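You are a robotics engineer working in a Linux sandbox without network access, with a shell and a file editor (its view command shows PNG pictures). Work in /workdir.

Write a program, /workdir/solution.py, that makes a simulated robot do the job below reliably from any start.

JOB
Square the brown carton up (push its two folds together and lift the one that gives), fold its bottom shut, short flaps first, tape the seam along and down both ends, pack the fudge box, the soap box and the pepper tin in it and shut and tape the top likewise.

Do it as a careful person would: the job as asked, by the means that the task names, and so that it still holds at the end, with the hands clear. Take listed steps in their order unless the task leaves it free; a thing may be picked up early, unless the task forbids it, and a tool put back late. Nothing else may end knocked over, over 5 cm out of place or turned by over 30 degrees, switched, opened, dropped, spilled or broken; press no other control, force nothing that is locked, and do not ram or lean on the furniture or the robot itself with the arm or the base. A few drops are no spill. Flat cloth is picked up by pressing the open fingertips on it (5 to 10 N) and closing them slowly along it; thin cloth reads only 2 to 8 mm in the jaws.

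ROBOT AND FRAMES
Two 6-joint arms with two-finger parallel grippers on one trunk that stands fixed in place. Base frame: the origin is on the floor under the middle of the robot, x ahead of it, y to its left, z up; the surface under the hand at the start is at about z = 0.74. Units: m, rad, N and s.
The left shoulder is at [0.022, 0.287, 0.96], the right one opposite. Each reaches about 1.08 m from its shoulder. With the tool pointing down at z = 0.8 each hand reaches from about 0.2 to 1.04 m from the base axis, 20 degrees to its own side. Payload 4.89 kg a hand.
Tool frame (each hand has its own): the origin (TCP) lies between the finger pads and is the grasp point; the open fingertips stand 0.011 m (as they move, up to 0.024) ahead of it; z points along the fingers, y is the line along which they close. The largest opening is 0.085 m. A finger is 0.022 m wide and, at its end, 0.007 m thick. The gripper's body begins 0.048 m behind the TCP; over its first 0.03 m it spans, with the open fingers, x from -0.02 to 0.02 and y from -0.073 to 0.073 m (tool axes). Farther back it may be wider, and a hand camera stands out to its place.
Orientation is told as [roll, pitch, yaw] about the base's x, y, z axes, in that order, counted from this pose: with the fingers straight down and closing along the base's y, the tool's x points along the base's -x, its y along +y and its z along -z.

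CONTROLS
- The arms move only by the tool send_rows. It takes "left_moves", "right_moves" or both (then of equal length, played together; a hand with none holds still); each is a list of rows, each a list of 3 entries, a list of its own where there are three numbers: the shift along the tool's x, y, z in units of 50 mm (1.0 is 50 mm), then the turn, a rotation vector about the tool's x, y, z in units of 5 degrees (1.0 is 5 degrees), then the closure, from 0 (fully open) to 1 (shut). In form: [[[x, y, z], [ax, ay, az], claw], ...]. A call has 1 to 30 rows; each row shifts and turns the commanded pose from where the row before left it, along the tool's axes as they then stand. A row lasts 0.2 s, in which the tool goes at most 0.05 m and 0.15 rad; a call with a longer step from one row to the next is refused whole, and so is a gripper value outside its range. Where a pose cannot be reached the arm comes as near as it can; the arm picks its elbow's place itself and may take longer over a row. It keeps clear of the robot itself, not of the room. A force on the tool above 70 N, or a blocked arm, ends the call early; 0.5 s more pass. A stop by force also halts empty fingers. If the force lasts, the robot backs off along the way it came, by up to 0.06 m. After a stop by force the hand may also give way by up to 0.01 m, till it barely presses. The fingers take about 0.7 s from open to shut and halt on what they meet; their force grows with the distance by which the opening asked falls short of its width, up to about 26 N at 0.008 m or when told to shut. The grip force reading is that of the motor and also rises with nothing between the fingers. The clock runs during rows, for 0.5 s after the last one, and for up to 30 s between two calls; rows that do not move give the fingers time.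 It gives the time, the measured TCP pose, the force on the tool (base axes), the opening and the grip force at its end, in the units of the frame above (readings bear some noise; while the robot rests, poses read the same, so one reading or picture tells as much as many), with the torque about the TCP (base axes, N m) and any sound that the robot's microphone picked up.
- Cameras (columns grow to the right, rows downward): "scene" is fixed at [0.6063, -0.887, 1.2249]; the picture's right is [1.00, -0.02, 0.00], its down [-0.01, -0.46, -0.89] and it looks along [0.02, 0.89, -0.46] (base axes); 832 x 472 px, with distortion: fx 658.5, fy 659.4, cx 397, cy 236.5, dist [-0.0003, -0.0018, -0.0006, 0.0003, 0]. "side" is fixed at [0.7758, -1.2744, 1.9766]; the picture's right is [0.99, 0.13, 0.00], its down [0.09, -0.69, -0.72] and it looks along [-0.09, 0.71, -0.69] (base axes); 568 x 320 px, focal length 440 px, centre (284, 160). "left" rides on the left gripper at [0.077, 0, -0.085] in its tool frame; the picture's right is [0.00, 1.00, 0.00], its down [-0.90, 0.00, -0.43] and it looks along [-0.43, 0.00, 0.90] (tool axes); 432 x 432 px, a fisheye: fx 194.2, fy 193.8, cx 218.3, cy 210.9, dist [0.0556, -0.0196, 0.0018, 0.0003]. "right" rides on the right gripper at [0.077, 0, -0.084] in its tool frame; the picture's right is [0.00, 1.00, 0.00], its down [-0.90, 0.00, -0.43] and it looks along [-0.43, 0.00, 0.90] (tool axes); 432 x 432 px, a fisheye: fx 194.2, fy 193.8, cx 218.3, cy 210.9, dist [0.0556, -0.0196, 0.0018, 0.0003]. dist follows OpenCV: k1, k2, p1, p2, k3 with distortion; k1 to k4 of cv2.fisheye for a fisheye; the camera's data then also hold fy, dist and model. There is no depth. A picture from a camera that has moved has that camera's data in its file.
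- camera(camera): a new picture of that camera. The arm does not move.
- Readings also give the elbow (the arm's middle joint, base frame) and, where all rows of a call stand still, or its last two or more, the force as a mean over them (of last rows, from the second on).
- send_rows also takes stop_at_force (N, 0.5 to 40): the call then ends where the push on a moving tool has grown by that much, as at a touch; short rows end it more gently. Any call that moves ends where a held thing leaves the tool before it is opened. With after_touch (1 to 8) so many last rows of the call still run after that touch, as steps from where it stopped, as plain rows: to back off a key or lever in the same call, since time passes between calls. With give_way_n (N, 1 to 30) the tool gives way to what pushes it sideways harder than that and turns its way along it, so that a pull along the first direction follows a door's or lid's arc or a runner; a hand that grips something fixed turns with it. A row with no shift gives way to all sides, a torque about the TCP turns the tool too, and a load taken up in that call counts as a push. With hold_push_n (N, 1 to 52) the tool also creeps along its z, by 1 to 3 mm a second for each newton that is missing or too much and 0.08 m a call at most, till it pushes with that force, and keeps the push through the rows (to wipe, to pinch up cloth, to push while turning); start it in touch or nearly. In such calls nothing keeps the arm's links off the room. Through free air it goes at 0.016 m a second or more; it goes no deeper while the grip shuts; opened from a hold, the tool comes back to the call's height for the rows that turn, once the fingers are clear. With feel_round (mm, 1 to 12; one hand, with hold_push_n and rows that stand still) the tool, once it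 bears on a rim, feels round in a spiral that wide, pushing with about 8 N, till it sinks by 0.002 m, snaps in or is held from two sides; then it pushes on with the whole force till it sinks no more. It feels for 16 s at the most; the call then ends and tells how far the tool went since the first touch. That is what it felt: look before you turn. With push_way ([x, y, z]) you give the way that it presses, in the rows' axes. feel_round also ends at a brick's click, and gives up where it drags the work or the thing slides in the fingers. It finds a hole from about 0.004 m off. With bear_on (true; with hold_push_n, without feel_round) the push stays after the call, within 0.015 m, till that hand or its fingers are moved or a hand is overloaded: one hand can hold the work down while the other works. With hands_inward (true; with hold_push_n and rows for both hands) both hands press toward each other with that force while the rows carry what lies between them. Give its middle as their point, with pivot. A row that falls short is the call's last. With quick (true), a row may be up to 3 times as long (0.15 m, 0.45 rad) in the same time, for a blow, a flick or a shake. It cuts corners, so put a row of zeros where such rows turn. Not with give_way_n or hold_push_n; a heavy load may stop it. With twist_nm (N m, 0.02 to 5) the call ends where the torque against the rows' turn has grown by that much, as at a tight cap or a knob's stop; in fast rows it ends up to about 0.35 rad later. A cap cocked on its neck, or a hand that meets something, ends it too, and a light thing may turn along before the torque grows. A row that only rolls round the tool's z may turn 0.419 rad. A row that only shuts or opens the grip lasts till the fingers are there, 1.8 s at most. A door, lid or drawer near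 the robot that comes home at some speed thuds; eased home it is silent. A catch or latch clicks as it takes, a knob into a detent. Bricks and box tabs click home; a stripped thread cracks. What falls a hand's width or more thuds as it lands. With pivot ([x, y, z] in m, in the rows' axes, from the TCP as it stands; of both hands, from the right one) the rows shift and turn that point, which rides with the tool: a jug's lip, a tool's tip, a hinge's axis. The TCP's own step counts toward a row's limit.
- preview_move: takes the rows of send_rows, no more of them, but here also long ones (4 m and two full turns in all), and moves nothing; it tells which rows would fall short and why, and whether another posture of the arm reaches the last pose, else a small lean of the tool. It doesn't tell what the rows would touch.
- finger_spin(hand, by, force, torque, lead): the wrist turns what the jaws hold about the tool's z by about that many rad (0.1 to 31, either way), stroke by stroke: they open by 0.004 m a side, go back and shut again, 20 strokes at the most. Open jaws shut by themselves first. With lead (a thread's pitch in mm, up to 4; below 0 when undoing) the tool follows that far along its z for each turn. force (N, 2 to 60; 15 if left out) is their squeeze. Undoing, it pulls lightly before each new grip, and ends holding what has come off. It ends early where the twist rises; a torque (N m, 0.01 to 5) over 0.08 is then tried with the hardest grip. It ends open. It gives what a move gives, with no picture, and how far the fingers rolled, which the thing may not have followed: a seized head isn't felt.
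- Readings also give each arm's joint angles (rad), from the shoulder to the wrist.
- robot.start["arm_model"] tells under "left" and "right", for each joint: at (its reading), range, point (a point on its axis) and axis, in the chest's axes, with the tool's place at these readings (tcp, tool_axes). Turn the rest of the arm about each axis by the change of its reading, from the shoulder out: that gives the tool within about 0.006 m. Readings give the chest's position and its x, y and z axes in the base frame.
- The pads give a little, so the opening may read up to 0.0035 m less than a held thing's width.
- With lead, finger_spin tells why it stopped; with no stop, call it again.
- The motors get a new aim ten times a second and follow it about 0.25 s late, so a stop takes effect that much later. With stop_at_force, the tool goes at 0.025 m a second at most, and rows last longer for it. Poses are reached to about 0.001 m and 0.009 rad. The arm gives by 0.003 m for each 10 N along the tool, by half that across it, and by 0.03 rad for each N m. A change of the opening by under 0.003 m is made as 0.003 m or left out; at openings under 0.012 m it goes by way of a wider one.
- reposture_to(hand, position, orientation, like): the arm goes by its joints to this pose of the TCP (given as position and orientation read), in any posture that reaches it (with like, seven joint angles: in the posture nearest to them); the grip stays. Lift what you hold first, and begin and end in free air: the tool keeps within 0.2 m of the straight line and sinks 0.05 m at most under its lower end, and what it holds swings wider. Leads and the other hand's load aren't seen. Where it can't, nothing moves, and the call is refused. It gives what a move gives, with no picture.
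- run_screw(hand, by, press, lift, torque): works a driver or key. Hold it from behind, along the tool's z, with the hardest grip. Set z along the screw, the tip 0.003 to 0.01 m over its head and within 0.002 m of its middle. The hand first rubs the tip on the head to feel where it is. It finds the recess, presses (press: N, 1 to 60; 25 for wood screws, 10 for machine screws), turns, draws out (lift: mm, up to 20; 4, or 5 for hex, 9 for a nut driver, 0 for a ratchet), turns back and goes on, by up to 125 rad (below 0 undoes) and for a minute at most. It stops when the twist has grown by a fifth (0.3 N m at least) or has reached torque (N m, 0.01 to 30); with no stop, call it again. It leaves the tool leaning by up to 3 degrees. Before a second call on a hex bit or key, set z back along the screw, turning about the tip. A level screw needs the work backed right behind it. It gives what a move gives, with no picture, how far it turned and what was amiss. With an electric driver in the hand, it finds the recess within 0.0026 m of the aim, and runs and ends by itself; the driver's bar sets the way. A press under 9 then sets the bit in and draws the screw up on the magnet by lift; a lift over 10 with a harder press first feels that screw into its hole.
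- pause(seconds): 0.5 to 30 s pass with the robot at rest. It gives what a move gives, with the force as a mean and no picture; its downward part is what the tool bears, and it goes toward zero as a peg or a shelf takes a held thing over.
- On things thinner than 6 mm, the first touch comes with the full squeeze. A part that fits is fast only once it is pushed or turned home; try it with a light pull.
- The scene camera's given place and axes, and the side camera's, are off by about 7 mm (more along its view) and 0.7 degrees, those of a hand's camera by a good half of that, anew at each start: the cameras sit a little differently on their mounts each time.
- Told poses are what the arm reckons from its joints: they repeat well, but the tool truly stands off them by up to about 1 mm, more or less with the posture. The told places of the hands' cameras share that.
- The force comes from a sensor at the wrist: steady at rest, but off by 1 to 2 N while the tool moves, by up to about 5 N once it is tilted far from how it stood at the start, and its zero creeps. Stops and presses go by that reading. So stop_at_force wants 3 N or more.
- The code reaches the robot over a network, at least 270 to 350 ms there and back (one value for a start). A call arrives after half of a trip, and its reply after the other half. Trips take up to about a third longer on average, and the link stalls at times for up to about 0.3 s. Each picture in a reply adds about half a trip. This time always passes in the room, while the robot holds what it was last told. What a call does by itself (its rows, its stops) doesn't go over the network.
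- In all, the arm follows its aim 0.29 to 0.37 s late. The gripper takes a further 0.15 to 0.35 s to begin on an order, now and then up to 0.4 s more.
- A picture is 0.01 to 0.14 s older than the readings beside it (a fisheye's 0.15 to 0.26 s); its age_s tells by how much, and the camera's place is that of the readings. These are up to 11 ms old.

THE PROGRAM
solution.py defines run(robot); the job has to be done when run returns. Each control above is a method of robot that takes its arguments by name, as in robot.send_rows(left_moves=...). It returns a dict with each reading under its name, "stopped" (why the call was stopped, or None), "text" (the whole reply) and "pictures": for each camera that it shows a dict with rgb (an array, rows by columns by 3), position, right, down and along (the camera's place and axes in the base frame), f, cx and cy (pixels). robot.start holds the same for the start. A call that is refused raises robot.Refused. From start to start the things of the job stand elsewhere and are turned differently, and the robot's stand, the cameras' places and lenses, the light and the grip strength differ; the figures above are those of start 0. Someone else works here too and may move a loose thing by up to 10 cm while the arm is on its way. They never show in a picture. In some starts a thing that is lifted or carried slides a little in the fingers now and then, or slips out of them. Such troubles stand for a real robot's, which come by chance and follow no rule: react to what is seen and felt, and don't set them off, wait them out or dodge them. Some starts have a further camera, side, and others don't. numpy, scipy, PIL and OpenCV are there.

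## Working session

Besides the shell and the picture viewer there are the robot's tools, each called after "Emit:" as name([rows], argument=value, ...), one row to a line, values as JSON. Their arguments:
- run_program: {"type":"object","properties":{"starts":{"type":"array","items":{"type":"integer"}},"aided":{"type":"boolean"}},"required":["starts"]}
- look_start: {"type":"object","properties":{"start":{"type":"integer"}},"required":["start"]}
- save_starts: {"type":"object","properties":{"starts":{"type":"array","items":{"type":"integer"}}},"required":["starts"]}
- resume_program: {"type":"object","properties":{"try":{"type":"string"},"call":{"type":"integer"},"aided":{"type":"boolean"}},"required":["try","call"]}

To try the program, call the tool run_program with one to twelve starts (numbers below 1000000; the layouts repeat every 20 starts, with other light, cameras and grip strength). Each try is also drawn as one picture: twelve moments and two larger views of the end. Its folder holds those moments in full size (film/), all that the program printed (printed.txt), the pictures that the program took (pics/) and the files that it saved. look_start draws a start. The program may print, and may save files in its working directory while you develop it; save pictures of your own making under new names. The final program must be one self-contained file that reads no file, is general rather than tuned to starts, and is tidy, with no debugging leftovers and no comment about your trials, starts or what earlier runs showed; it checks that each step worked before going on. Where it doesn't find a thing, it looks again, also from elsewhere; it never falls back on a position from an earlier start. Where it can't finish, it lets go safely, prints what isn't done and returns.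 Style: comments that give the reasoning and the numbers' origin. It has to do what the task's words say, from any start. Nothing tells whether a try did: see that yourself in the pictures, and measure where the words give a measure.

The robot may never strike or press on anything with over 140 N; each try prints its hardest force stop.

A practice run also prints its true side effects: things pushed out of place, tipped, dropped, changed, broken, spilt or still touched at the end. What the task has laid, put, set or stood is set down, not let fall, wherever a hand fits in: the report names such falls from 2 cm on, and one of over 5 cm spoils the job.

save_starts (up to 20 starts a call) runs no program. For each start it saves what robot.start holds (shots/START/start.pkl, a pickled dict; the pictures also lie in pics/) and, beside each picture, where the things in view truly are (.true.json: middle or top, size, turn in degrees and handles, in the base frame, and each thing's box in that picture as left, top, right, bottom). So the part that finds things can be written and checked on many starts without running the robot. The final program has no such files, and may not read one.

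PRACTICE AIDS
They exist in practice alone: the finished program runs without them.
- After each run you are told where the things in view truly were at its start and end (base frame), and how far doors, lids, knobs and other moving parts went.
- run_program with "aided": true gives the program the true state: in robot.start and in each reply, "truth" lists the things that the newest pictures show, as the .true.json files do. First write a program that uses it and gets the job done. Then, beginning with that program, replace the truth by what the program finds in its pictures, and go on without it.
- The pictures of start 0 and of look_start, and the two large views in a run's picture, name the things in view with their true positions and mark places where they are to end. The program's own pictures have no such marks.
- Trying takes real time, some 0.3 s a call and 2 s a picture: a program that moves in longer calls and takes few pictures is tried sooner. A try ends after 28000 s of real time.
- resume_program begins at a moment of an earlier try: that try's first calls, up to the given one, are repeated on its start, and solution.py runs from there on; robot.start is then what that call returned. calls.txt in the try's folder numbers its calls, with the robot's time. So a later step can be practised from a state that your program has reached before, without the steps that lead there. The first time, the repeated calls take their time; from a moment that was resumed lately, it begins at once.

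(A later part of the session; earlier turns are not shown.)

```bash
cd /workdir && sed -n 292,486p src/f_job.py
```

```text
                self.carton = None      # the hands have pressed it flat again
            else:
                self.bend_again(90 + skew)
        raise Trouble('the carton does not stay square')

    # ---- turning the carton over

    def stand_on(self, lower):
        """Turns the carton till it stands on an end with such flaps, and with its other end open."""
        goal = State(OPEN, lower, False)
        while self.state != goal:
            self.turn_over(self.room.work_place(lower) if self.state.turned() == goal else None)

    def turn_over(self, wish):
        """A quarter turn that brings the carton's near side to the top."""
        before, after = self.state, self.state.turned()
        high = np.hypot(before.level, after.level) + 0.018      # what swings under the middle clears the table
        goal = self.carton if wish is None else wish
        if self.room.landing((self.carton, before.level), goal, after.level, high, 90)[1] < 0.003:
            self.move_carton(self.room.turning_place(before.level, after.level, high))
        try:
            self.carry(self.carton if wish is None else wish, after, high)
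        except Trouble:
            if not self.clamped:
                raise
            self.free_hands(HANDS)      # the look tells on which side it has come to rest
        self.expect(after, 'the carton has not turned over')

    def move_carton(self, wish):
        self.carry(wish, self.state, self.state.level + 0.02)
        self.expect(self.state, 'the carton has fallen over')

    def carry(self, wish, state, high):
        """Both hands clamp the carton by its short walls and set it down near a wished place."""
        arms, room, turned = self.arms, self.room, 90 * (state != self.state)
        self.approach_carton(lambda place: over_walls(place, self.state.top))
        start = self.carton, self.state.level
        place, margin = room.landing(start, wish, state.level, high, turned)
        require(margin > -0.005, 'there is no room to carry the carton')
        ways = room.carrying_plan(start, (place, state.level), high, turned)[0]

        def go(first, last, **options):
            return arms.go(**{hand: way[first:last] for hand, way in ways.items()}, **options)

        def squeeze():
            right, left = (arms.force(hand) - zeros[hand] for hand in ('right', 'left'))
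            return (right - left) @ unit(arms.aim['right'][0] - arms.aim['left'][0]) / 2

        go(0, 1, step=0.025, swing=0.1)
        zeros = self.zeros()
        go(1, 2, step=0.004)
        require(squeeze() > 9, 'the carton is not felt between the hands')
        self.clamped = True
        go(2, 3, step=0.01)
        go(3, -2, step=0.012, swing=0.07)
        require(squeeze() > 6, 'the carton has left the hands')
        go(-2, -1, step=0.01)
        self.release_carton()
        self.carton = place
        arms.go(step=0.025, swing=0.1, **over_walls(place, state.top))

    def release_carton(self):
        """Lowers a clamped carton till the table takes it, and parts the hands."""
        arms = self.arms
        if self.clamped:
            low = min(arms.aim[hand][0][2] for hand in HANDS) - TABLE - 0.045
            arms.go(touch=4, step=0.003, **{hand: shifted(arms.aim[hand], -low * Z) for hand in HANDS})
            self.clamped = False
            left, right = (arms.aim[hand][0] for hand in HANDS)
            self.carton = np.r_[(left + right)[:2] / 2, np.arctan2(*(right - left)[1::-1])]
            arms.go(step=0.005, **{hand: shifted(arms.aim[hand], 0.03 * s * axes(self.carton)[0])
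                                   for hand, s in SIDE.items()})

    def make_room(self):
        """Brings the carton to where the arms have room for the flaps and the tape."""
        for _ in range(3):
            if min(self.room.work_margins(self.carton, self.state.lower)) > 0.003:
                return
            goal = self.room.work_place(self.state.lower)
            if norm((goal - self.carton) * [1, 1, 0.2]) < 0.015:
                return
            self.move_carton(goal)
        raise Trouble('the carton does not come to its place')

    # ---- the flaps

    def sweep_flaps(self, poses, start, end, **options):
        angles = np.linspace(start, end, abs(end - start) // 6 + 2)[1:]
        ways = [poses(self.carton, self.state.level, angle) for angle in angles]
        return self.arms.play({hand: [way[hand] for way in ways] for hand in HANDS}, **options)

    def fold_short_flaps(self):
        """Held at 152 degrees for 8 s, they spring back to about 90."""
        arms, level = self.arms, self.state.level
        self.approach_carton(lambda place: on_short_flaps(place, level + 0.08, -25))
        arms.go(step=0.02, **on_short_flaps(self.carton, level, -25))
        require(not self.sweep_flaps(on_short_flaps, -25, 152, touch=18), 'a short flap is blocked')
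        arms.rest(8)
        self.sweep_flaps(on_short_flaps, 152, 100)
        arms.go(step=0.015, **on_short_flaps(self.carton, level + 0.01, 70))
        arms.go(step=0.025, **on_short_flaps(self.carton, level + 0.13, 60))
        self.expect(self.state._replace(upper=SHORTS_IN), 'the short flaps have not stayed in')

    def fold_long_flaps(self):
        """Held shut for 8 s, they stay near enough for one hand to press both down."""
        arms, level = self.arms, self.state.level
        self.approach_carton(lambda place: on_long_flaps(place, level + 0.075, -15))
        arms.go(step=0.02, **on_long_flaps(self.carton, level, -15))
        if self.sweep_flaps(on_long_flaps, -15, 86, touch=15):
            # They jam on the edges of a short flap that stands over 10 degrees proud.
            self.free_hands(HANDS)
            self.fold_short_flaps()
            raise Trouble('a long flap is blocked')
        self.sweep_flaps(on_long_flaps, 86, 92)
        arms.rest(8)
        self.sweep_flaps(on_long_flaps, 92, 40)
        arms.go(step=0.025, **on_long_flaps(self.carton, level + 0.09, 20))
        self.expect(self.state._replace(upper=AJAR), 'the long flaps have not stayed in')

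    # ---- the tape

    def check_gun(self):
        self.check_slip('right', GUN, (GUN_GRIP[0] + GUN_MID * Z, GUN_GRIP[1]), self.look(['right'])[0], SURE)

    def gun_room(self):
        return self.room.for_handling('tape gun', self.carton, self.state)

    def spy_gun(self):
        def hover(gun):
            (grip, _), _ = self.gun_room().way_to_move_gun(gun, gun)
            return {'right': on_gun(gun, 0.1, grip) + (0.4,)}

        self.put_gun_back()
        if self.gun_astray:
            self.recover_gun()
        self.gun_astray = True      # till it has been laid down in good order
        self.room.gun = self.home_in('tape gun', self.room.gun, self.find_gun, hover)
        if self.gun_home is None:
            self.gun_home = self.room.gun
        return self.room.gun

    def reach_for_gun(self, gun, grip):
        """The hand comes in along its own axis, which takes it past the plate also when that is on top."""
        arms, pose = self.arms, on_gun(gun, 0, grip)
        arms.travel(right=on_gun(gun, 0.1, grip) + (0.4,))
        arms.go(step=0.025, right=shifted(pose, -0.065 * pose[1][:, 2]))
        require(not arms.go(touch=8, step=0.005, right=pose), 'the hand has come down on the tape gun')

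    def grip_gun(self, grip):
        self.arms.grip('right', grip[2])
        self.slips['right'] = np.zeros(3)
        # The handle is 19 by 30 mm.
        require(grip[2] < 1 or 0.015 < self.arms.opening('right') < 0.036, "the tape gun's handle is not in the jaws")

    def release_gun(self):
        arms = self.arms
        arms.grip('right', 0.4)
        del self.slips['right']
        self.gun_way = []
        arms.shift('right', -0.05 * arms.aim['right'][1][:, 2], step=0.01)
        arms.shift('right', max(0, TABLE + 0.13 - arms.aim['right'][0][2]) * Z)

    def move_gun(self, gun, goal):
        (grip, goal), _ = self.gun_room().way_to_move_gun(gun, goal)
        self.reach_for_gun(gun, grip)
        self.grip_gun(grip)
        self.arms.go(step=0.008, swing=0.06, right=level_way(gun, goal, 0.001, grip))
        self.room.gun = goal
        self.release_gun()

    def seek_gun(self):
        """Looks from two sides, which tells its height, and first where it was last. Gives its place and lie."""
        room = self.room
        for near in (room.gun, *(moved(room.table, x, 0.15) for x in (0.85, 0.6, 0.3))):
            views = []
            for aside in (40, -50):
                self.arms.travel(**room.watching(spot(near, 0, 0, 0.04), ['right'], aside))
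                views += self.look(['right'])
            gun, lie, sure = find_fallen_gun(views, around(near, 0.25, 0, 0.006))
            if sure:
                room.gun = gun
                return gun, lie
        raise Trouble('the tape gun is not found')

    def recover_gun(self):
        """Lays a fallen gun hub up and within reach again, with a look after each step."""
        for _ in range(8):
            gun, lie = self.seek_gun()
            room = self.gun_room()
            place = room.place_to_raise_gun(gun) if lie == HUB_UP else room.place_to_right_gun(gun, lie)
            can_grip = lie != ON_NOSE and room.way_to_move_gun(gun, place)[1] > -0.005
            if lie == HUB_UP and can_grip:
                return
            if lie != HUB_UP and norm(wrap(place - gun) * [1, 1, 0.1]) < 0.01:
                self.right_gun(place, lie)
```

```bash
cd /workdir && cat src/e_poses.py
```

```text
# --------------------------------------------------------- the hands' poses
# Pure geometry, shared by the planning and the moves. Angles here are in degrees.

HALF_OPEN, HALF_OPEN_TIP = 0.45, 0.0212     # a closure, and how far the tips then stand ahead of the TCP
FINGER = 0.011                              # half a finger's width
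HALF_FLAT, SHORT_WALL = 0.205, 0.17


def tip_pose(tip, up, camera_side, closure=HALF_OPEN):
    """The pose that has the fingertips at a point and the hand along up from there."""
    ahead = np.interp(closure, [0, HALF_OPEN, 1], [0.011, HALF_OPEN_TIP, 0.024])
    return tip + ahead * up, tool(-up, camera_side), closure


def vantage(hand, target, distance, tilt, bearing=0.0, roll=0.0):
    """The camera looks at a target from its own shoulder's side, past the fingers."""
    home = SHOULDER[hand] - target
    side = axes((0, 0, np.arctan2(home[1], home[0]) + rad(bearing)))[0]
    up = lean(side, tilt)
    rotation = turn(rad(roll) * up) @ tool(-up, side)
    return target + distance * up - rotation @ CAMERA, rotation, 0.0


def allowing(pose, slip):
    """The pose that puts a thing, slid along the tool's z and x and turned about its y, where pose would."""
    rotation = pose[1] @ turn(-slip[2] * EY)
    return pose[0] - rotation @ [slip[1], 0, slip[0]], rotation


def on_flat(flat, height):
    """Both hands over the flat carton's walls, to slide it."""
    x = axes(flat)[0]
    return {hand: tip_pose(spot(flat, s * 0.12, 0, height), lean(s * x, 5), s * x) for hand, s in SIDE.items()}


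def at_folds(flat, out, height=0.003):
    """Both hands beside the flat carton's two folds, the cameras turned away from it."""
    x = axes(flat)[0]
    return {hand: tip_pose(spot(flat, s * (HALF_FLAT + FINGER + out), 0, height), Z, s * x)
            for hand, s in SIDE.items()}


def leaning_back(touching, x):
    """The left hand leans 14 degrees about its tips' inner edge, to make room for the rising wall."""
    edge = touching[0] + FINGER * x - HALF_OPEN_TIP * Z
    q = turn(rad(14) * np.cross(x, Z))
    return edge + q @ (touching[0] - edge) + 0.003 * Z, q @ touching[1]


def raising(touching, x, angle):
    """The right hand carries its fold round the arc of the short wall.

    The creases give at 20 to 30 N, which takes 26 mm of the arms' and the card's spring;
    then little is needed. Near the upright, the hand leans over the fold and bears down on it:
    that keeps the fold from slipping under, and the carton from sliding.
    """
    fold = np.r_[(touching[0] - FINGER * x)[:2], TABLE + 0.0125]
    hinge = fold - SHORT_WALL * x - 0.009 * Z
    squeeze = np.interp(angle, [3, 6, 15, 30, 45, 60, 75, 100, 120, 135], [26, 24, 12, 4, 2, 6, 10, 10, 6, 3]) / 1000
    over = np.interp(angle, [20, 80, 135], [0, 45, 55])
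    point = (hinge + (SHORT_WALL - squeeze) * lean(x, 90 - angle)
             + np.interp(angle, [3, 45], [0, 0.0035]) * lean(x, 90 - over))
    q = turn(rad(over) * np.cross(x, Z))
    return point + q @ (touching[0] - fold), q @ touching[1]


CLAMP = 0.005       # how far the hands aim inside the walls; that makes about 19 N


def clamping(hand, place, level, pitch, out):
    """A hand on the middle of its short wall, leaning 22 degrees clear of the flaps."""
    x, y = axes(place)
    x = SIDE[hand] * x
    up = np.cos(rad(22)) * lean(y, pitch) + np.sin(rad(22)) * x
    edge = spot(place, 0, 0, level) + (HALF_LENGTH + out) * x
    return tip_pose(edge + FINGER * tool(-up, x)[:, 0], up, x, 0.2)


def carrying(hand, pitch, start, end, high, turned):
    """A hand's way from beside the carton at start to beside it at end, each a place and a level.

    The yaw changes last: with its hand pitched far, the right wrist's last joint is near its end.
    It changes in small steps, since on a chord the hands would crush the carton.
    """
    places = np.linspace(start[0], np.r_[end[0][:2], start[0][2]], 10)
    return ([clamping(hand, *start, pitch, out) for out in (0.03, -CLAMP)]
            + [clamping(hand, place, high, pitch + turned * k / 9, -CLAMP) for k, place in enumerate(places)]
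            + [clamping(hand, place, high, pitch + turned, -CLAMP) for place in np.linspace(places[-1], end[0], 7)[1:]]
            + [clamping(hand, end[0], end[1] + above, pitch + turned, out) for above, out in ((0.012, -CLAMP), (0, 0.03))])


def over_walls(place, top):
    x = axes(place)[0]
    return {hand: tip_pose(spot(place, s * (HALF_LENGTH + 0.04), 0, top + 0.03), Z, s * x, 0.2) for hand, s in SIDE.items()}


def on_flap(middle, out, hinge, angle, radius, leant):
    """Fingertips on a flap's outer face, radius from its hinge."""
    normal, up = lean(out, 90 - angle), lean(out, leant)
    across = FINGER * abs(tool(-up, out)[:, 0] @ normal)
    tip = middle + hinge[0] * out + hinge[1] * Z + radius * lean(-out, angle) + (0.002 + across) * normal
    return tip_pose(tip, up, out)


def on_short_flaps(place, level, angle):
    """Near the middle the hands lean apart, or they would meet."""
    leant = np.interp(angle, [0, 60, 140, 152], [0, 11, 11, 8])
    return {hand: on_flap(spot(place, 0, 0, level), s * axes(place)[0], SHORT_HINGE, angle, 0.062, leant)
            for hand, s in SIDE.items()}


def on_long_flaps(place, level, angle):
    """The left hand has the far flap and the right hand the near one."""
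    leant = np.interp(angle, [0, 60, 90], [0, 14, 16])
    return {hand: on_flap(spot(place, 0, 0, level), -s * axes(place)[1], LONG_HINGE, angle, 0.058, leant)
            for hand, s in SIDE.items()}


def astride(place, level, above):
    """The left hand, open, with a finger on each long flap and room for the gun on its right."""
    x = axes(place)[0]
    return tip_pose(spot(place, -0.02, 0, level + HALF_HEIGHT + above), lean(-x, 10), -x, 0.08)


def beside_tape(place, level, above, x=0.05, y=0.05):
    """The left hand on the far flap, behind the gun."""
    far = axes(place)[1]
    return tip_pose(spot(place, x, y, level + HALF_HEIGHT + above), lean(far, 12), far, 0.3)


def out_of_the_way(place, level):
    """The left hand while the gun goes by."""
    return beside_tape(place, level, 0.05, -0.02, 0.12)


# In the gun's own axes, from the middle of its width: the grip and the roller's axle.
# Gripped at 45 degrees, it can be picked up lying and used nose down.
GUN_GRIP = np.array([-0.052, -0.017, 0.002]), tool(EX - Z, EX + Z), 1.0
# Where that grip is out of reach, another one slides the gun. A hand that leans 27 degrees across
# the handle reaches 0.1 m farther; its jaws stay 0.033 m apart, or they would tip the gun.
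GUN_GRIPS = [GUN_GRIP] + [(GUN_GRIP[0] + [-0.01, 0.01 * across, 0.016 * abs(across)],
                           tool(-lean(-EX, leant) - across * EY, camera * EX), 0.63 if across else 1.0)
                          for across in (0, -0.5, 0.5) for leant, camera in ((20, 1), (0, 1), (0, -1), (-20, -1))]
GUN_BALLS = np.array([[u, -0.017, 0, 0.017] for u in np.arange(-0.14, -0.02, 0.02)]
                     + [[0.038, 0.01, 0, 0.058], [0.105, -0.028, 0, 0.025], [0.135, -0.045, 0, 0.022]])
GUN_LOW = 0.012     # how high it is carried
# The nose's angle from straight down, towards +x. The blade follows the roller and touches
# a wall at 42 degrees or less; it clears the carton's edge from 56 on.
NOSE_START, NOSE_END, NOSE_CUT = -10, 58, 30


def on_gun(gun, above=0.0, grip=GUN_GRIP):
    frame = np.array([*axes(gun), Z]).T
    return spot(gun, 0, 0, GUN_MID + above) + frame @ grip[0], frame @ grip[1]


def level_way(gun, goal, above, grip=GUN_GRIP):
    return [on_gun(gun + part * wrap(goal - gun), above, grip) for part in np.linspace(0, 1, 6)]


def of_gun(pose, points):
    """Where points of the gun are while the hand holds it at a pose."""
    return pose[0] + (points - GUN_GRIP[0]) @ (pose[1] @ GUN_GRIP[1].T).T


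def gun_balls(pose):
    return np.c_[of_gun(pose, GUN_BALLS[:, :3]), GUN_BALLS[:, 3]]


def standing_up(gun):
    """Half a turn about the hand's own axis takes the gun from its side to nose down.

    It is heavy and the next table is near, so it stays low, where a fall does no harm.
    Only the nose is kept higher, since the tape's end would stick to the table.
    """
    position, rotation = on_gun(gun)
    for angle in range(15, 181, 15):
        pose = position, rotation @ turn(-rad(angle) * Z)
        lowest = of_gun(pose, GUN_HULL)[:, 2].min() - TABLE
        yield shifted(pose, (np.interp(angle, [90, 150], [GUN_LOW, 0.045]) - lowest) * Z)


def onto_rim(gun):
    """A quarter turn about its handle takes a gun from hub down onto its roll's rim."""
    middle, (position, rotation) = spot(gun, *HANDLE[:2], GUN_MID), on_gun(gun)
    hull = to_base(gun, lying(HUB_DOWN, GUN_HULL)) - middle
    for angle in range(15, 91, 15):
        q = turn(rad(angle) * axes(gun)[0])
        yield middle + q @ (position - middle) + (0.004 - GUN_MID - (hull @ q[2]).min()) * Z, q @ rotation


def tipping(gun, lie):
    """Where fingertips go to push a gun that stands on edge over onto its plate, and where it then lies.

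    Pushed 0.04 m above its hub it tips rather than slides, and it falls from 29 degrees on.
    """
    hub, side = to_base(gun, lying(lie, HUB)), -np.sign(lie[0])
    points = [hub + side * out * axes(gun)[1] + above * Z for out, above in ((0.07, 0.12), (0.07, 0.04), (-0.04, 0.04))]
    return points, moved(gun, 0, -0.1 * side, -side * rad(lie[1]) / 2)


def rolling(place, level, x, z, nose):
    """The right hand, when the roller's axle is at (x, z) from the carton's middle, over the seam."""
    along, across = axes(place)
    forward = -lean(-along, nose)
    frame = np.c_[forward, np.cross(-across, forward), -across]
    return spot(place, x, 0, level + z) + frame @ (GUN_GRIP[0] - ROLLER), frame @ GUN_GRIP[1]


def give(nose):
    """How far the roller gives way (m per N, in x and z): the arm's own 0.2 mm, and 0.034 rad per N m."""
    u, v, _ = ROLLER - GUN_GRIP[0]
    c, s = np.cos(rad(nose)), np.sin(rad(nose))
    lever = np.array([u * c - v * s, u * s + v * c])
    return 0.0002 * np.eye(2) + 0.034 * np.outer(lever, lever)


# The way of the roller's axle, as (x, z, nose) from the carton's middle. The tape starts and
# ends 65 mm below the top. The roller would catch on the ends of the flaps, so it goes round
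# the two edges through the air, AIR off the card, and the tape bends round them behind it.
WALL_X, TOP_Z, LEG_Z, AIR = HALF_LENGTH + 0.012, HALF_HEIGHT + 0.012, -0.0125, 0.007
UP_THE_END = [(WALL_X, z, NOSE_START) for z in (LEG_Z, 0.005, 0.025, 0.042)]
ONTO_THE_TOP = [(x, TOP_Z, NOSE_START) for x in (0.116, 0.1, 0.08, 0.06)]
ALONG_THE_TOP = [(x, TOP_Z, nose) for x, nose in ((0.04, -10), (0.015, -10), (-0.01, -3), (-0.035, 8), (-0.06, 21),
                                                  (-0.085, 35), (-0.103, 47), (-0.116, 54))]
DOWN_THE_END = [(-WALL_X, z, NOSE_END) for z in (0.042, 0.025, 0.005, LEG_Z)]
ROUND_THE_EDGE = np.array([(WALL_X + AIR, 0.044), (WALL_X + AIR, TOP_Z - 0.003), (WALL_X - 0.003, TOP_Z + AIR),
                           (0.116, TOP_Z + AIR)])


# The short flaps must be bent far down to stay shut, and only a strip 0.07 m wide across
# the carton's middle is out of their way. So the fudge goes on the floor there, and the soap
# and the tin on the fudge. For each: its y in the carton, the height of its foot, the side
# (+y or -y) that the camera is on and how far from its middle it is gripped. The hand is
# 0.154 m wide over its camera and has to pass between long flaps 0.166 m apart: leant by
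# 15 degrees it is narrower, and it has 9 mm to either side with its TCP 0.043 m off the middle.
FLOOR, PACKING_LEAN = 0.004, 15
PACKING = {'fudge box': (0.0, FLOOR, 1, -0.043), 'soap box': (-0.036, 0.04, 1, -0.007), 'pepper tin': (0.043, 0.04, -1, 0.0)}
CARRY_HEIGHT = 0.22     # of their feet, 30 mm over the open flaps


def on_goods(name, place, foot, aside=0.0):
    """The left hand on one of the goods, its camera on the side of the place's +x."""
    x = axes(place)[0]
    return spot(place, PACKING[name][3], aside, foot + GOODS[name][1][2] - 0.006), tool(-lean(x, PACKING_LEAN), x)


def packed(name, place):
    y, _, side, _ = PACKING[name]
    return moved(place, 0, y, side * np.pi / 2)


# ------------------------------------------------------------------ planning

def best(candidates, margins, enough=0.015):
    """The first candidate whose least margin is enough, else the one where it is greatest."""
    choice, top = None, -np.inf
    for candidate in candidates:
        least = np.inf
        for margin in margins(candidate):
            least = min(least, margin)
            if least <= top:
                break
        if least > top:
            choice, top = candidate, least
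        if top >= enough:
            break
    return choice, top


def nearest_first(places, place):
    # A radian moves the carton's ends by about 0.2 m.
    return places[np.argsort(norm(wrap(places - place) * [1, 1, 0.2]))]


class Room:
    """What the arms must keep clear of, and the choice of places to work at."""

    def __init__(self, table, depth=0.33):
        self.table, self.depth = table, depth
        self.gun = self.board = self.carton = None
        self.goods = {}

    def for_handling(self, name, carton, state):
        """The room without a thing that is to be handled, and with the carton's walls in it."""
        room = copy.copy(self)
        room.goods = {other: place for other, place in self.goods.items() if other != name}
        room.gun = None if name == 'tape gun' else self.gun
        room.carton = carton, [(np.minimum(a, b), np.maximum(a, b) + state.top * Z)
                               for a, b in ring(rectangle(2 * HALF_LENGTH, 2 * HALF_WIDTH, 0))]
        return room

    def gap_to_fixed(self, body):
        d = self.depth
        blocks = [([0, 0, -0.05], [0.93, 0.7, 0]),                  # the table
                  ([0.93, -0.16, -0.05], [2, 0.7, 0.04]),           # the next one, with its things
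                  ([0.19, d, 0], [0.8, 0.7, 0.1]),                  # the leaflet, which leans back
                  ([0.19, d + 0.035, 0], [0.8, 0.7, 0.19]), ([0.19, d + 0.07, 0], [0.8, 0.7, 0.27]),
                  ([0, 0.44, 0], [0.3, 0.7, 0.13]),                 # the bag
                  ([0, 0.41, 0.62], [2, 0.7, 0.72]), ([-0.5, 0.69, 0], [2, 0.8, 1])]    # a shelf and the wall
        stand = [([-0.11, -0.56, -0.1], [0.17, 0.56, 0.06]), ([-0.12, -0.05, 0], [-0.02, 0.05, 0.7]),
                 ([-0.12, -0.125, 0.66], [0.02, 0.125, 0.8])]         # the robot's beam, mast and head
        return min(gap_to_blocks(body, self.table, blocks), gap_to_blocks(body, np.zeros(3), stand))

    def gap_to_loose(self, body, gun=True):
        gaps = [1.0]
        for name, place in self.goods.items():
            half = np.array(GOODS[name][1]) / [2, 2, 1] + BOARD * Z
            gaps.append(gap_to_blocks(body, place, [(-half, half)]))
        if self.board is not None:
            gaps.append(gap_to_blocks(body, self.board, [([*-BOARD_HALF, 0], [*BOARD_HALF, BOARD])]))
        if self.carton is not None:
            gaps.append(gap_to_blocks(body, *self.carton))
        if gun and self.gun is not None:
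            gaps.append(gap(body, gun_balls(on_gun(self.gun))))
        return min(gaps)

    def margin(self, poses, with_gun=False, apart_by=0.045):
        """By how much some poses, held at one time, are in reach and clear; below 0 if not."""
        margins, bodies = [], {}
        for hand, pose in poses.items():
            q = joints(hand, pose)
            if q is None:
                return -1.0
            bodies[hand] = balls(hand, q)
            if hand == 'right' and with_gun:
                bodies[hand] = np.vstack([bodies[hand], gun_balls(pose)[:-2]])
            # A wrist that comes within 0.16 m of its own shoulder's column is stopped.
            margins.append(gap(bodies[hand][14:], np.array([[*SHOULDER[hand] - h * Z, 0.11] for h in (0, 0.08)])))
            # A tenth of a radian to a stretched arm or a joint's end counts as a centimetre.
            margins += [0.1 * min(q[2] - 0.25, (q - JOINT_MIN).min(), (JOINT_MAX - q).min()),
                        self.gap_to_fixed(bodies[hand]) - 0.01,
                        self.gap_to_loose(np.vstack([bodies[hand], fingers(pose)]), not with_gun) + 0.003]
        if len(bodies) == 2:
            margins.append(gap(*bodies.values()) - apart_by)
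        return min(margins)

    def way_margins(self, hand, way):
        yield 1.0 if unbroken(hand, way) else -1.0
        for pose in way:
            yield self.margin({hand: pose})

    def standing_margins(self, place, half_width=HALF_WIDTH, half_length=HALF_LENGTH):
        rim = to_base(place, grid(span(half_length, half_length / 8), span(half_width, half_width / 6), [0.02]))
        yield to_own(self.table, spot(place))[1] - HALF_WIDTH - 0.02
        yield self.depth - to_own(self.table, rim)[:, 1].max()
        yield self.gap_to_loose(np.c_[rim, np.full(len(rim), 0.012)]) + 0.005

    def squaring_margins(self, flat):
        x, touching = axes(flat)[0], at_folds(flat, 0)
        yield from self.standing_margins(flat, 0.135, HALF_FLAT)
        yield self.margin(at_folds(flat, 0.012))
        yield self.margin(at_folds(flat, 0.012, 0.12))
        yield self.margin({'left': leaning_back(touching['left'], x), 'right': raising(touching['right'], x, 86)})
        yield self.margin({'right': raising(touching['right'], x, 135)})
        tube = moved(flat, -SHORT_WALL / 2)
        yield to_own(self.table, spot(tube))[1] - HALF_WIDTH - 0.02
        yield self.margin(over_walls(tube, 2 * HALF_WIDTH))

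    def work_margins(self, place, lower):
        """The margins of all that is done to the carton's upper end at a place, one at a time."""
        state = State(OPEN, lower, False)
        level = state.level
        yield to_own(self.table, to_base(place, rectangle(2 * HALF_LENGTH, 2 * HALF_WIDTH, 0)))[:, 1].min()
        yield from self.standing_margins(place)
        holding = beside_tape(place, level, 0)
        for x, z, nose in ((-0.135, 0.06, NOSE_END), (-0.137, -0.015, NOSE_END), (-0.105, 0.065, NOSE_END - 10),
                           (-0.165, -0.015, NOSE_CUT)):
            yield self.margin({'left': holding, 'right': rolling(place, level, x, z, nose)}, True)
        yield self.margin({'left': astride(place, level, 0),
                           'right': rolling(place, level, 0.07, 0.065, NOSE_START)}, True, 0.01)
        yield self.margin({'right': rolling(place, level, 0.17, 0, NOSE_START)}, True)
        for name in self.goods if lower == SHUT else ():
            for foot in (PACKING[name][1], CARRY_HEIGHT):
                yield self.margin({'left': on_goods(name, packed(name, place), foot)})
        for poses in (over_walls(place, state.top), on_short_flaps(place, level + 0.08, -25),
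                      on_short_flaps(place, level, 110),
                      on_long_flaps(place, level + 0.075, -15), on_long_flaps(place, level, -15),
                      on_long_flaps(place, level, 90)):
            yield self.margin(poses, apart_by=0.02)

    def places_near(self, wish):
        spots = grid(np.arange(0.34, 0.57, 0.02), np.arange(0.11, 0.24, 0.02), rad(np.arange(-60, -9, 5)))
        places = np.c_[to_base(self.table, spots * [1, 1, 0])[:, :2], spots[:, 2]]
        return np.vstack([wish, nearest_first(places, wish)])

    def work_place(self, lower):
        """Best, the carton stands about mid-table with its length 25 degrees off the robot's ahead."""
        wish = np.r_[spot(self.table, 0.44, 0.15)[:2], rad(-25)]
        place, margin = best(self.places_near(wish), lambda place: self.work_margins(place, lower), 0.012)
        require(margin > -0.01, 'there is no room to work on the carton')
        return place

    def carrying_plan(self, start, end, high, turned):
        """For both hands the way with the most upright pitch that has room, and the least margin."""
        pitches = sorted(range(-85, 35 - turned // 2, 5), key=lambda pitch: abs(pitch + turned / 2))
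        keys = (11, -1, 0, 17, 2, 3, 4, 5, 6, 7, 9, 14) if turned else (-1, 0, 2, 17)
        ways, least = {}, 1.0
        for hand in HANDS[::-1]:
            first, last = (over_walls(place, level + 0.136)[hand] for place, level in (start, end))

            def margins(way):
                yield 1.0 if unbroken(hand, [first, way[0], way[11], way[-1], last]) else -1.0
                for k in keys:
                    yield self.margin({h: w[k] for h, w in {**ways, hand: way}.items()})

            ways[hand], margin = best((carrying(hand, pitch, start, end, high, turned) for pitch in pitches),
                                      margins, min(least, 0.015))
            least = min(least, margin)
            if least < -0.01:
                break
        return ways, least

    def landing(self, start, wish, level, high, turned):
        """Where to set the carton down: as near to a wish as both arms' reach allows."""
        def margins(place):
            yield from self.standing_margins(place, 0.136 if level == HALF_WIDTH else HALF_WIDTH)
            yield self.margin(over_walls(place, level + 0.136))
            yield self.carrying_plan(start, (place, level), high, turned)[1]

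        return best(self.places_near(wish)[:100], margins, 0.006)

    def turning_place(self, level, then, high):
        """Where the carton can be turned without moving it."""
        def margins(place):
            yield from self.standing_margins(place, 0.136)
            yield self.carrying_plan((place, level), (place, then), high, 90)[1]

        return best(self.places_near(np.r_[spot(self.table, 0.46, 0.17)[:2], rad(-50)]), margins, 0.012)[0]

    def watching(self, target, hands=HANDS, aside=50):
        """Cameras on a target from two sides, as far back as the room allows."""
        bearing = {'left': 0, 'right': aside}
        options = ({hand: vantage(hand, target, distance, tilt, bearing[hand] * part) for hand in hands}
                   for part in (1, 0.8, 0.5) for tilt in (42, 32) for distance in (0.42, 0.38, 0.33))
        return best(options, lambda poses: [self.margin(poses)])[0]

    def surveying(self):
        """Each camera over its half of the table, at three turns and tilts of the wrist."""
        for tilt, bearing, roll in ((22, -40, -25), (22, 40, 25), (10, 0, 0)):
            options = ({hand: vantage(hand, spot(self.table, x, y), 0.35, tilt, bearing, roll)
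                        for hand, x in zip(HANDS, (0.24, 0.66))} for y in (0.18, 0.14, 0.1, 0.06))
            yield best(options, lambda poses: [self.margin(poses)])[0]

    def way_to_pick(self, name, place, foot):
        """The turn of the hand, and how far aside of the middle it comes down, so that it has room."""
        def margins(way):
            for height in (foot, foot + 0.06, CARRY_HEIGHT):
                yield self.margin({'left': on_goods(name, way[0], height, way[1]) + (0,)})

        turns = span(np.pi, np.pi / 6) if name == 'pepper tin' else [0, np.pi]
        outward = unit(spot(place) - SHOULDER['left'])
        places = sorted((moved(place, yaw=yaw) for yaw in turns), key=lambda p: axes(p)[0] @ outward)
        return best(((p, aside) for aside in (0, -0.009, 0.009) for p in places), margins, 0.008)[0]

    def way_to_move_gun(self, gun, goal):
        """A grip for the lying gun and how near to a goal it brings it, with their margin."""
        def margins(way):
            grip, end = way
            poses = [on_gun(gun, 0.1, grip), *level_way(gun, end, 0, grip), on_gun(end, 0.1, grip)]
            return self.way_margins('right', poses)

        ways = ((grip, gun + part * wrap(goal - gun)) for part in (1, 0.5, [1, 1, 0.1], 0.2) for grip in GUN_GRIPS)
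        return best(ways, margins, 0.003)

    def way_to_touch(self, points):
        """Poses of the right hand with its fingertips at some points; leaning, it reaches farther."""
        home = unit((SHOULDER['right'] - points[0]) * [1, 1, 0])
        ways = ([tip_pose(point, lean(home, leant), turn(rad(camera) * Z) @ home, 0.85) for point in points]
                for leant in (0, 15, 30, 45) for camera in (180, 135, -135, 0))
        return best(ways, lambda way: self.way_margins('right', way), 0.003)

    def place_for_gun(self, gun, margins, yaws, enough):
        """The nearest place on the table's right part that has enough room."""
        spots = grid(np.arange(0.7, 0.85, 0.02), [0.14, 0.18, 0.22], rad(yaws))
        places = np.c_[to_base(self.table, spots * [1, 1, 0])[:, :2], self.table[2] + spots[:, 2]]
        return best(np.vstack([gun, nearest_first(places, gun)]), margins, enough)[0]

    def gun_margins(self, way):
        yield min(gap_to_blocks(gun_balls(pose), *self.carton) for pose in way)
        yield from self.way_margins('right', way)

    def place_to_raise_gun(self, gun):
        """Where its nose swings clear of the carton."""
        return self.place_for_gun(gun, lambda place: self.gun_margins([on_gun(place, GUN_LOW), *standing_up(place)][::2]),
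                                  range(55, 100, 10), 0.012)

    def place_to_right_gun(self, gun, lie):
        """Where a fallen gun can be turned onto its next side, and then lies well on the table."""
        def margins(place):
            if lie == HUB_DOWN:
                way = [on_gun(place, 0.1), on_gun(place), *onto_rim(place)]
                q = joints('right', way[-1])
                yield -1.0 if q is None else np.sin(q[4]) - 0.35    # a wrist whose axes line up has to whirl round
                yield 0.93 - to_own(self.table, to_base(place, lying(lie, GUN_HULL)))[:, 0].max()
                yield from self.gun_margins(way[::-1])
            else:
                points, end = tipping(place, lie)
                yield to_own(self.table, to_base(end, np.array([HANDLE, HUB])))[:, 1].min() - 0.04
                yield gap_to_blocks(gun_balls(on_gun(end)), *self.carton)
                yield self.way_to_touch(points)[1]

        return self.place_for_gun(gun, margins, range(-15, 120, 15), 0.002)
```

```bash
cd /workdir && cat src/d_things.py; cat t38.py
```

```text
# ---------------------------------------------------------------- the things
# Sizes are measured in the pictures and by touch. A thing's x axis is its long one.

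# The least score at which a thing counts as found. Right fits score 0.45 to 0.7.
SURE, SURE_FLAT = 0.4, 0.35

# The table's place is its near left corner: x along the near edge, y towards the wall.
TABLE_RIM = Shape([([0, 0, 0], [0.92, 0, 0]), ([0, 0, 0], [0, 0.42, 0]),
                   ([0.925, 0, 0], [0.925, 0.3, 0])], piece=0.04)

# The flat carton's place is its middle. Its upper layer rises from the left fold to the slots,
# 0.17 m along. Brown card on a wooden top makes faint edges.
def along_flat(y):
    corners = [(-0.2045, y, 0.0075), (-0.035, y, 0.0135), (0.2045, y, 0.0135)]
    return list(zip(corners, corners[1:]))


FLAT = Shape(along_flat(0.135) + along_flat(-0.135)
             + [([x, -0.135, z], [x, 0.135, z]) for x, z in ((-0.2045, 0.0075), (0.2045, 0.0135))],
             [([-0.035, s * 0.055, 0.013], [-0.035, s * 0.134, 0.013]) for s in (-1, 1)] * 2
             + along_flat(0.049) + along_flat(-0.049), faint=0.05)

# The tape gun, hub up: x from the handle to the nose, z from its side plate to its red hub.
GUN_MID = 0.029     # half its width
HANDLE, HUB, ROLLER = np.array([[-0.0865, -0.0165, 0], [0.038, 0.01, 0], [0.1415, -0.0495, 0]])
GUN = Shape(ring(rectangle(0.125, 0.019, 0.044, *HANDLE[:2])) * 2 + ring(circle(0.037, 0.054, *HUB[:2]))
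            + ring(circle(0.053, 0.053, *HUB[:2])) + ring(circle(0.012, 0.054, *ROLLER[:2])[::2]))
GUN_PLATE = np.array([(x, y, -GUN_MID) for x, y in ((-0.039, -0.033), (0.05, -0.039), (0.142, -0.058), (0.145, -0.04),
                                                    (0.068, 0.025), (-0.039, 0.024))])
GUN_HULL = np.vstack([points for z in (-GUN_MID, GUN_MID) for points in (
    circle(0.053, z, *HUB[:2]), circle(0.014, z, *ROLLER[:2]), rectangle(0.125, 0.019, z / 2, *HANDLE[:2]))])
# How it may lie after a fall: rolled about its handle, and with its nose raised, by so many degrees.
HUB_UP, HUB_DOWN, ON_RIM, ON_NOSE, ON_BACK = LIES = (0, 0), (180, 0), (-90, 21.6), (-90, -45), (90, 7.4)


def lying(lie, points):
    """Points of the gun, given from the middle of its width, in the axes of its place."""
    def turned(points):
        return (points - HANDLE) @ (turn(-rad(lie[1]) * EY) @ turn(rad(lie[0]) * EX)).T + HANDLE

    return turned(np.array(points, float)) - turned(GUN_HULL)[:, 2].min() * Z


def prism(lower, upper):
    return [[a, b, d, c] for (a, b), (c, d) in zip(ring(lower), ring(upper))]


def gun_shape(lie):
    if lie == HUB_UP:
        return GUN
    handle = [rectangle(0.125, 0.019, z, *HANDLE[:2]) for z in (-0.015, 0.015)]
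    rims, hubs = ([circle(radius, z, *HUB[:2]) for z in (-0.024, 0.024)] for radius in (0.053, 0.037))
    edges = [edge for outline in handle * 2 + rims + hubs + [GUN_PLATE] for edge in ring(outline)]
    faces = (handle + prism(*handle) + prism(rims[0][::2], rims[1][::2]) + [rim[k::4] for rim in rims for k in (0, 2)]
             + [rectangle(0.11, 0.06, -GUN_MID, 0.016, -0.006)])
    return Shape(lying(lie, edges), faces=lying(lie, faces))


BOARD = 0.009       # the thickness of the board that the goods stand on
# For each of the goods: its colour, its size, and the size of the frame that is printed on its lid.
GOODS = {'pepper tin': ('red', (0.055, 0.055, 0.039), (0.045, 0.045)),
         'soap box': ('blue', (0.085, 0.054, 0.034), (0.077, 0.044)),
         'fudge box': ('cream', (0.12, 0.055, 0.036), (0.108, 0.0457))}


def find_table(views):
    places = grid(np.arange(0.05, 0.5, 0.012), np.arange(-0.2, 0.5, 0.012), rad(np.arange(-105, 11, 2)))
    # The top is brighter than its dark rim and the floor beside it.
    near, left = np.arange(0.03, 0.9, 0.1), np.arange(0.03, 0.4, 0.06)
    sides = [np.vstack([grid(near, [d], [0]), grid([d], left, [0]), grid([0.925 - d], left[:3], [0])])
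             for d in (0.015, -0.025)]
    brighter = 0
    for view in views:
        inner, outer = (view.pixels(to_base(places[:, None], points)) for points in sides)
        step = sample(view.soft, inner)[..., 0] - sample(view.soft, outer)[..., 0]
        brighter += ((step > 0.2) * sample(view.clear, inner)).mean(1) / len(views)
    likely = np.argsort(-brighter)[:3000]
    return search(TABLE_RIM, views, places[likely], brighter[likely], tries=10)


def wood_tint(views, table):
    tints = [view.tints(to_base(table, grid(np.arange(0.3, 0.7, 0.01), np.arange(0.02, 0.3, 0.01), [0])))
             for view in views]
    return np.median(np.vstack([tint[clear] for tint, clear in tints]), 0)


def free_depth(views, table):
    """How far from its near edge the middle of the table is free of the leaflet behind."""
    depths = np.arange(0.22, 0.5, 0.005)
    first = []
    for x in (0.4, 0.47, 0.54, 0.61):
        pale = share('pale', views, [moved(table, x, y) for y in depths], grid(span(0.03, 0.01), [0, 0.01], [0]))
        first.append(depths[np.argmax(np.r_[pale[:-1] > 0.6, True])])
    return min(first)


def find_flat(views, places):
    brown = share('brown', views, places, grid(span(0.18, 0.09), span(0.11, 0.11), [0.008]))
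    likely = brown > brown.max() - 0.15
    return search(FLAT, views, places[likely], 0.3 * brown[likely])


def gun_colours(lie, views, places):
    """From 0 to 0.7: how red the handle and hub are, and how orange the roll, as far as they face up."""
    red = [HANDLE + np.outer(span(0.052, 0.013), EX)] + [circle(0.025, 0.025, *HUB[:2])[::2]] * (lie == HUB_UP)
    face = circle(0.045, 0.024 * np.cos(rad(lie[0])), *HUB[:2])
    roll = lying(lie, face[2:7] if lie == HUB_DOWN else face)       # the plate hides the rest
    return (0.5 * share('red', views, places, lying(lie, np.vstack(red)))
            + 0.2 * share('orange', views, places, roll[roll[:, 2] > 0.045]))


def find_gun(views, spots, lie=HUB_UP):
    """spots are places where its red hub may be or, unless that is up, the middle of its red handle."""
    mark, radius, count = (HUB, 0.025, 150) if lie == HUB_UP else (HANDLE, 0.006, 500)
    height = lying(lie, mark)[2] + 0.025 * (lie == HUB_UP)
    spots = spots[np.argsort(-share('red', views, spots, circle(radius, height)[::2]))[:count]]
    yaws = np.outer(span(np.pi, 0.06), Z)
    places = ((to_base(yaws, -mark) + spots[:, None]) * [1, 1, 0] + yaws).reshape(-1, 3)
    colours = gun_colours(lie, views, places)
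    likely = np.argsort(-colours)[:800]
    return search(gun_shape(lie), views, places[likely], colours[likely])


def find_fallen_gun(views, spots):
    """Its place, its lie and whether they are sure. Edges alone fit a wrong lie nearly as well."""
    def found(lie):
        place, score, _ = find_gun(views, spots, lie)
        colours = gun_colours(lie, views, place)
        return score + colours, place, lie, score > SURE and colours > 0.3

    return max(map(found, LIES), key=lambda f: f[0])[1:]


def goods_shape(name, foot, close):
    """The printed frame is only told from the lid's rim at under 0.28 m."""
    _, (length, width, height), frame = GOODS[name]
    if name == 'pepper tin':
        rim, line = (ring(circle(size / 2, foot + height)) for size in (width, frame[0]))
        return Shape(rim, line * close)
    top, bottom = rectangle(length, width, foot + height), rectangle(length, width, foot)
    return Shape(ring(top) * 2 + ring(bottom) + list(zip(top, bottom)), ring(rectangle(*frame, foot + height)) * 2 * close,
                 [top] + prism(top, bottom), piece=0.02)


def find_goods(name, views, spots):
    """spots are (x, y, height of its foot) where its middle may be. Gives its place, score and foot."""
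    colour, (length, _, height), _ = GOODS[name]
    top = np.vstack([circle(radius, height)[::2] for radius in (0.01, 0.021)])
    strip = grid(span(length / 4, length / 12), span(0.008, 0.008), [height])
    yaws = [0] if name == 'pepper tin' else np.arange(0, np.pi, 0.09)
    found = []
    for foot in np.unique(spots[:, 2]):
        here = spots[spots[:, 2] == foot] * [1, 1, 0]
        # Glare whitens a top in some views, so the colour only narrows the search.
        like = share(colour, views, here, top + foot * Z)
        if like.max() > 0.25:
            likely = like >= 0.6 * like.max()
            places = (here[likely, None] + np.outer(yaws, Z)).reshape(-1, 3)
            # In shade the fudge has the board's colour, and only its print tells it from the gap beside it.
            bonus = 0.3 * np.repeat(like[likely], len(yaws)) + 0.5 * printed(views, places, strip + foot * Z)
            likely = np.argsort(-bonus)[:6000]
            shape = goods_shape(name, foot, bool(views[0].eye[2] - TABLE - foot < 0.28))
            place, score, _ = search(shape, views, places[likely], bonus[likely])
            bonus = 0.3 * share(colour, views, place, top + foot * Z) + 0.5 * printed(views, place, strip + foot * Z)
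            found.append((score + bonus, place, score, foot))
    return max(found, key=lambda f: f[0])[1:] if found else (spots[0] * [1, 1, 0], 0, 0)


BOARD_HALF = np.array([0.08, 0.165])


def find_board(views, near):
    places = around(near, 0.06, 0.5, 0.008, 0.06)
    pale = share('pale', views, places, grid([-0.07, 0.07], span(0.15, 0.05), [BOARD]))
    return search(Shape(ring(rectangle(*2 * BOARD_HALF, BOARD))), views, places, 0.5 * pale, tries=3)


# The squared carton's place is the middle of its walls. Half sizes, over the 3.5 mm card:
HALF_LENGTH, HALF_WIDTH, HALF_HEIGHT = 0.1235, 0.0885, 0.0525
FLAP = 0.0855
# For each pair of flaps: how far its hinges are from the middle, sideways and upwards.
SHORT_HINGE, LONG_HINGE = (0.1218, 0.0465), (0.0868, 0.0505)
# The flaps' angles in degrees (short ones, long ones) at one end of the carton.
OPEN, SHORTS_IN, AJAR, SHUT = (0, 0), (90, 0), (90, 52), (90, 90)


class State(collections.namedtuple('State', 'upper lower lying')):
    """The flaps at the carton's two ends. When it lies, its upper end faces -y."""

    @property
    def level(self):
        """The height of its middle."""
        return HALF_WIDTH if self.lying else {OPEN: LONG_HINGE[1] + FLAP, SHUT: HALF_HEIGHT + 0.001}[self.lower]

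    @property
    def top(self):
        return self.level + (HALF_WIDTH if self.lying else LONG_HINGE[1] + FLAP * np.cos(rad(self.upper[1])))

    def turned(self):
        """After a quarter turn that brings its near side to the top."""
        return State(self.upper, self.lower, False) if self.lying else State(self.lower, self.upper, True)


def carton_shape(state, skew=0.0):
    """With skew (degrees), the short walls of a lying carton lean to -x."""
    faces, edges = [], []
    for out, along, half, across, (aside, height), which in ((EX, EY, HALF_LENGTH, HALF_WIDTH, SHORT_HINGE, 0),
                                                             (EY, EX, HALF_WIDTH, HALF_LENGTH, LONG_HINGE, 1)):
        for s in (-1, 1):
            wall = [s * half * out + a * across * along + b * height * Z
                    for a, b in ((-1, -1), (1, -1), (1, 1), (-1, 1))]
            faces.append(wall)
            edges += [wall[1:3], wall[::3]] * which
            for up, end in ((1, state.upper), (-1, state.lower)):
                reach = FLAP * lean(-s * out, end[which]) * [1, 1, up]
                a, b = (s * aside * out + t * (across - 0.004) * along + up * height * Z for t in (-1, 1))
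                faces.append([a, b, b + reach, a + reach])
                edges += [(a + reach, b + reach)] * (end != SHUT) + [(a, b)] * (end[which] > 0)
                edges += [(a, a + reach), (b, b + reach)] * which * (end != SHUT)
    frame = np.array([EX, lean(-EX, skew), -EY] if state.lying else [EX, EY, Z])
    middle = state.level * np.cos(rad(skew)) * Z
    return Shape(np.array(edges) @ frame + middle, faces=np.array(faces) @ frame + middle, piece=0.03)


def find_carton(state, views, near, reach):
    return search(carton_shape(state), views, around(near, reach, min(0.6, 3 * reach), 0.008, 0.06))


def find_skew(views, base, reach):
    """For the carton being squared up: the place of the wall that it lies on, its skew in degrees and the score."""
    def at(skew, base, reach):
        lead = -HALF_WIDTH * np.sin(rad(skew))
        places = around(moved(base, lead), reach, 0.12, 0.008, 0.06)
        place, score, _ = search(carton_shape(State(OPEN, OPEN, True), skew), views, places, tries=2)
        return moved(place, -lead), skew, score

    base, skew, _ = max((at(skew, base, reach) for skew in range(-78, 7, 6)), key=lambda found: found[2])
    return max((at(skew + more, base, 0.008) for more in range(-4, 5, 2)), key=lambda found: found[2])


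def taped_shares(views, place, level):
    """How much of the seam, and of 45 mm down each end, stands out from the card to both sides."""
    seam = grid(span(0.112, 0.008), [0], [level + HALF_HEIGHT])
    legs = [grid([s * HALF_LENGTH], [0], level + HALF_HEIGHT - np.arange(0.01, 0.046, 0.005)) for s in (-1, 1)]
    for points, normal in zip([seam] + legs, (Z, -EX, EX)):
        facing = [unit(to_own(place, view.eye) - points.mean(0)) @ normal for view in views]
        if max(facing) < 0.2:
            continue        # no camera gets round that end; the roller has felt its way along it
        view = views[np.argmax(facing)]
        colour = sample(view.soft, view.pixels(to_base(place, points[:, None] + np.outer([-0.045, 0.045, -0.006, 0.006], EY))))
        # In the light the tape has less blue than the card, and in shade more red.
        marks = np.array([colour[..., 0] - colour[..., 2], colour[..., 0]])
        yield ((marks[..., 2:].min(-1) - marks[..., :2].mean(-1)).max(0) > 0.12).mean()
from vt import *
R=[r for r in seen('040_start17') if r['name']=='fallen']
S=[]
for r in R[:3]+R[3:12:2]:
    V=views(r); spots=around(np.r_[0.87,-0.35,0],0.3,0,0.006); out=[]
    for lie in [*LIES,(-90,-40),(-90,-49)]:
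        p,s,_=find_gun(V,spots,lie); out.append('%.2f+%.2f'%(s,gun_colours(lie,V,p)))
    b=find_fallen_gun(V,spots); print(r['n'],*out,b[1:],b[0])
    S.append(draw(V[0],[(gun_shape(b[1]),b[0])],1)[:330])
sheet(S[3:6],3)
```

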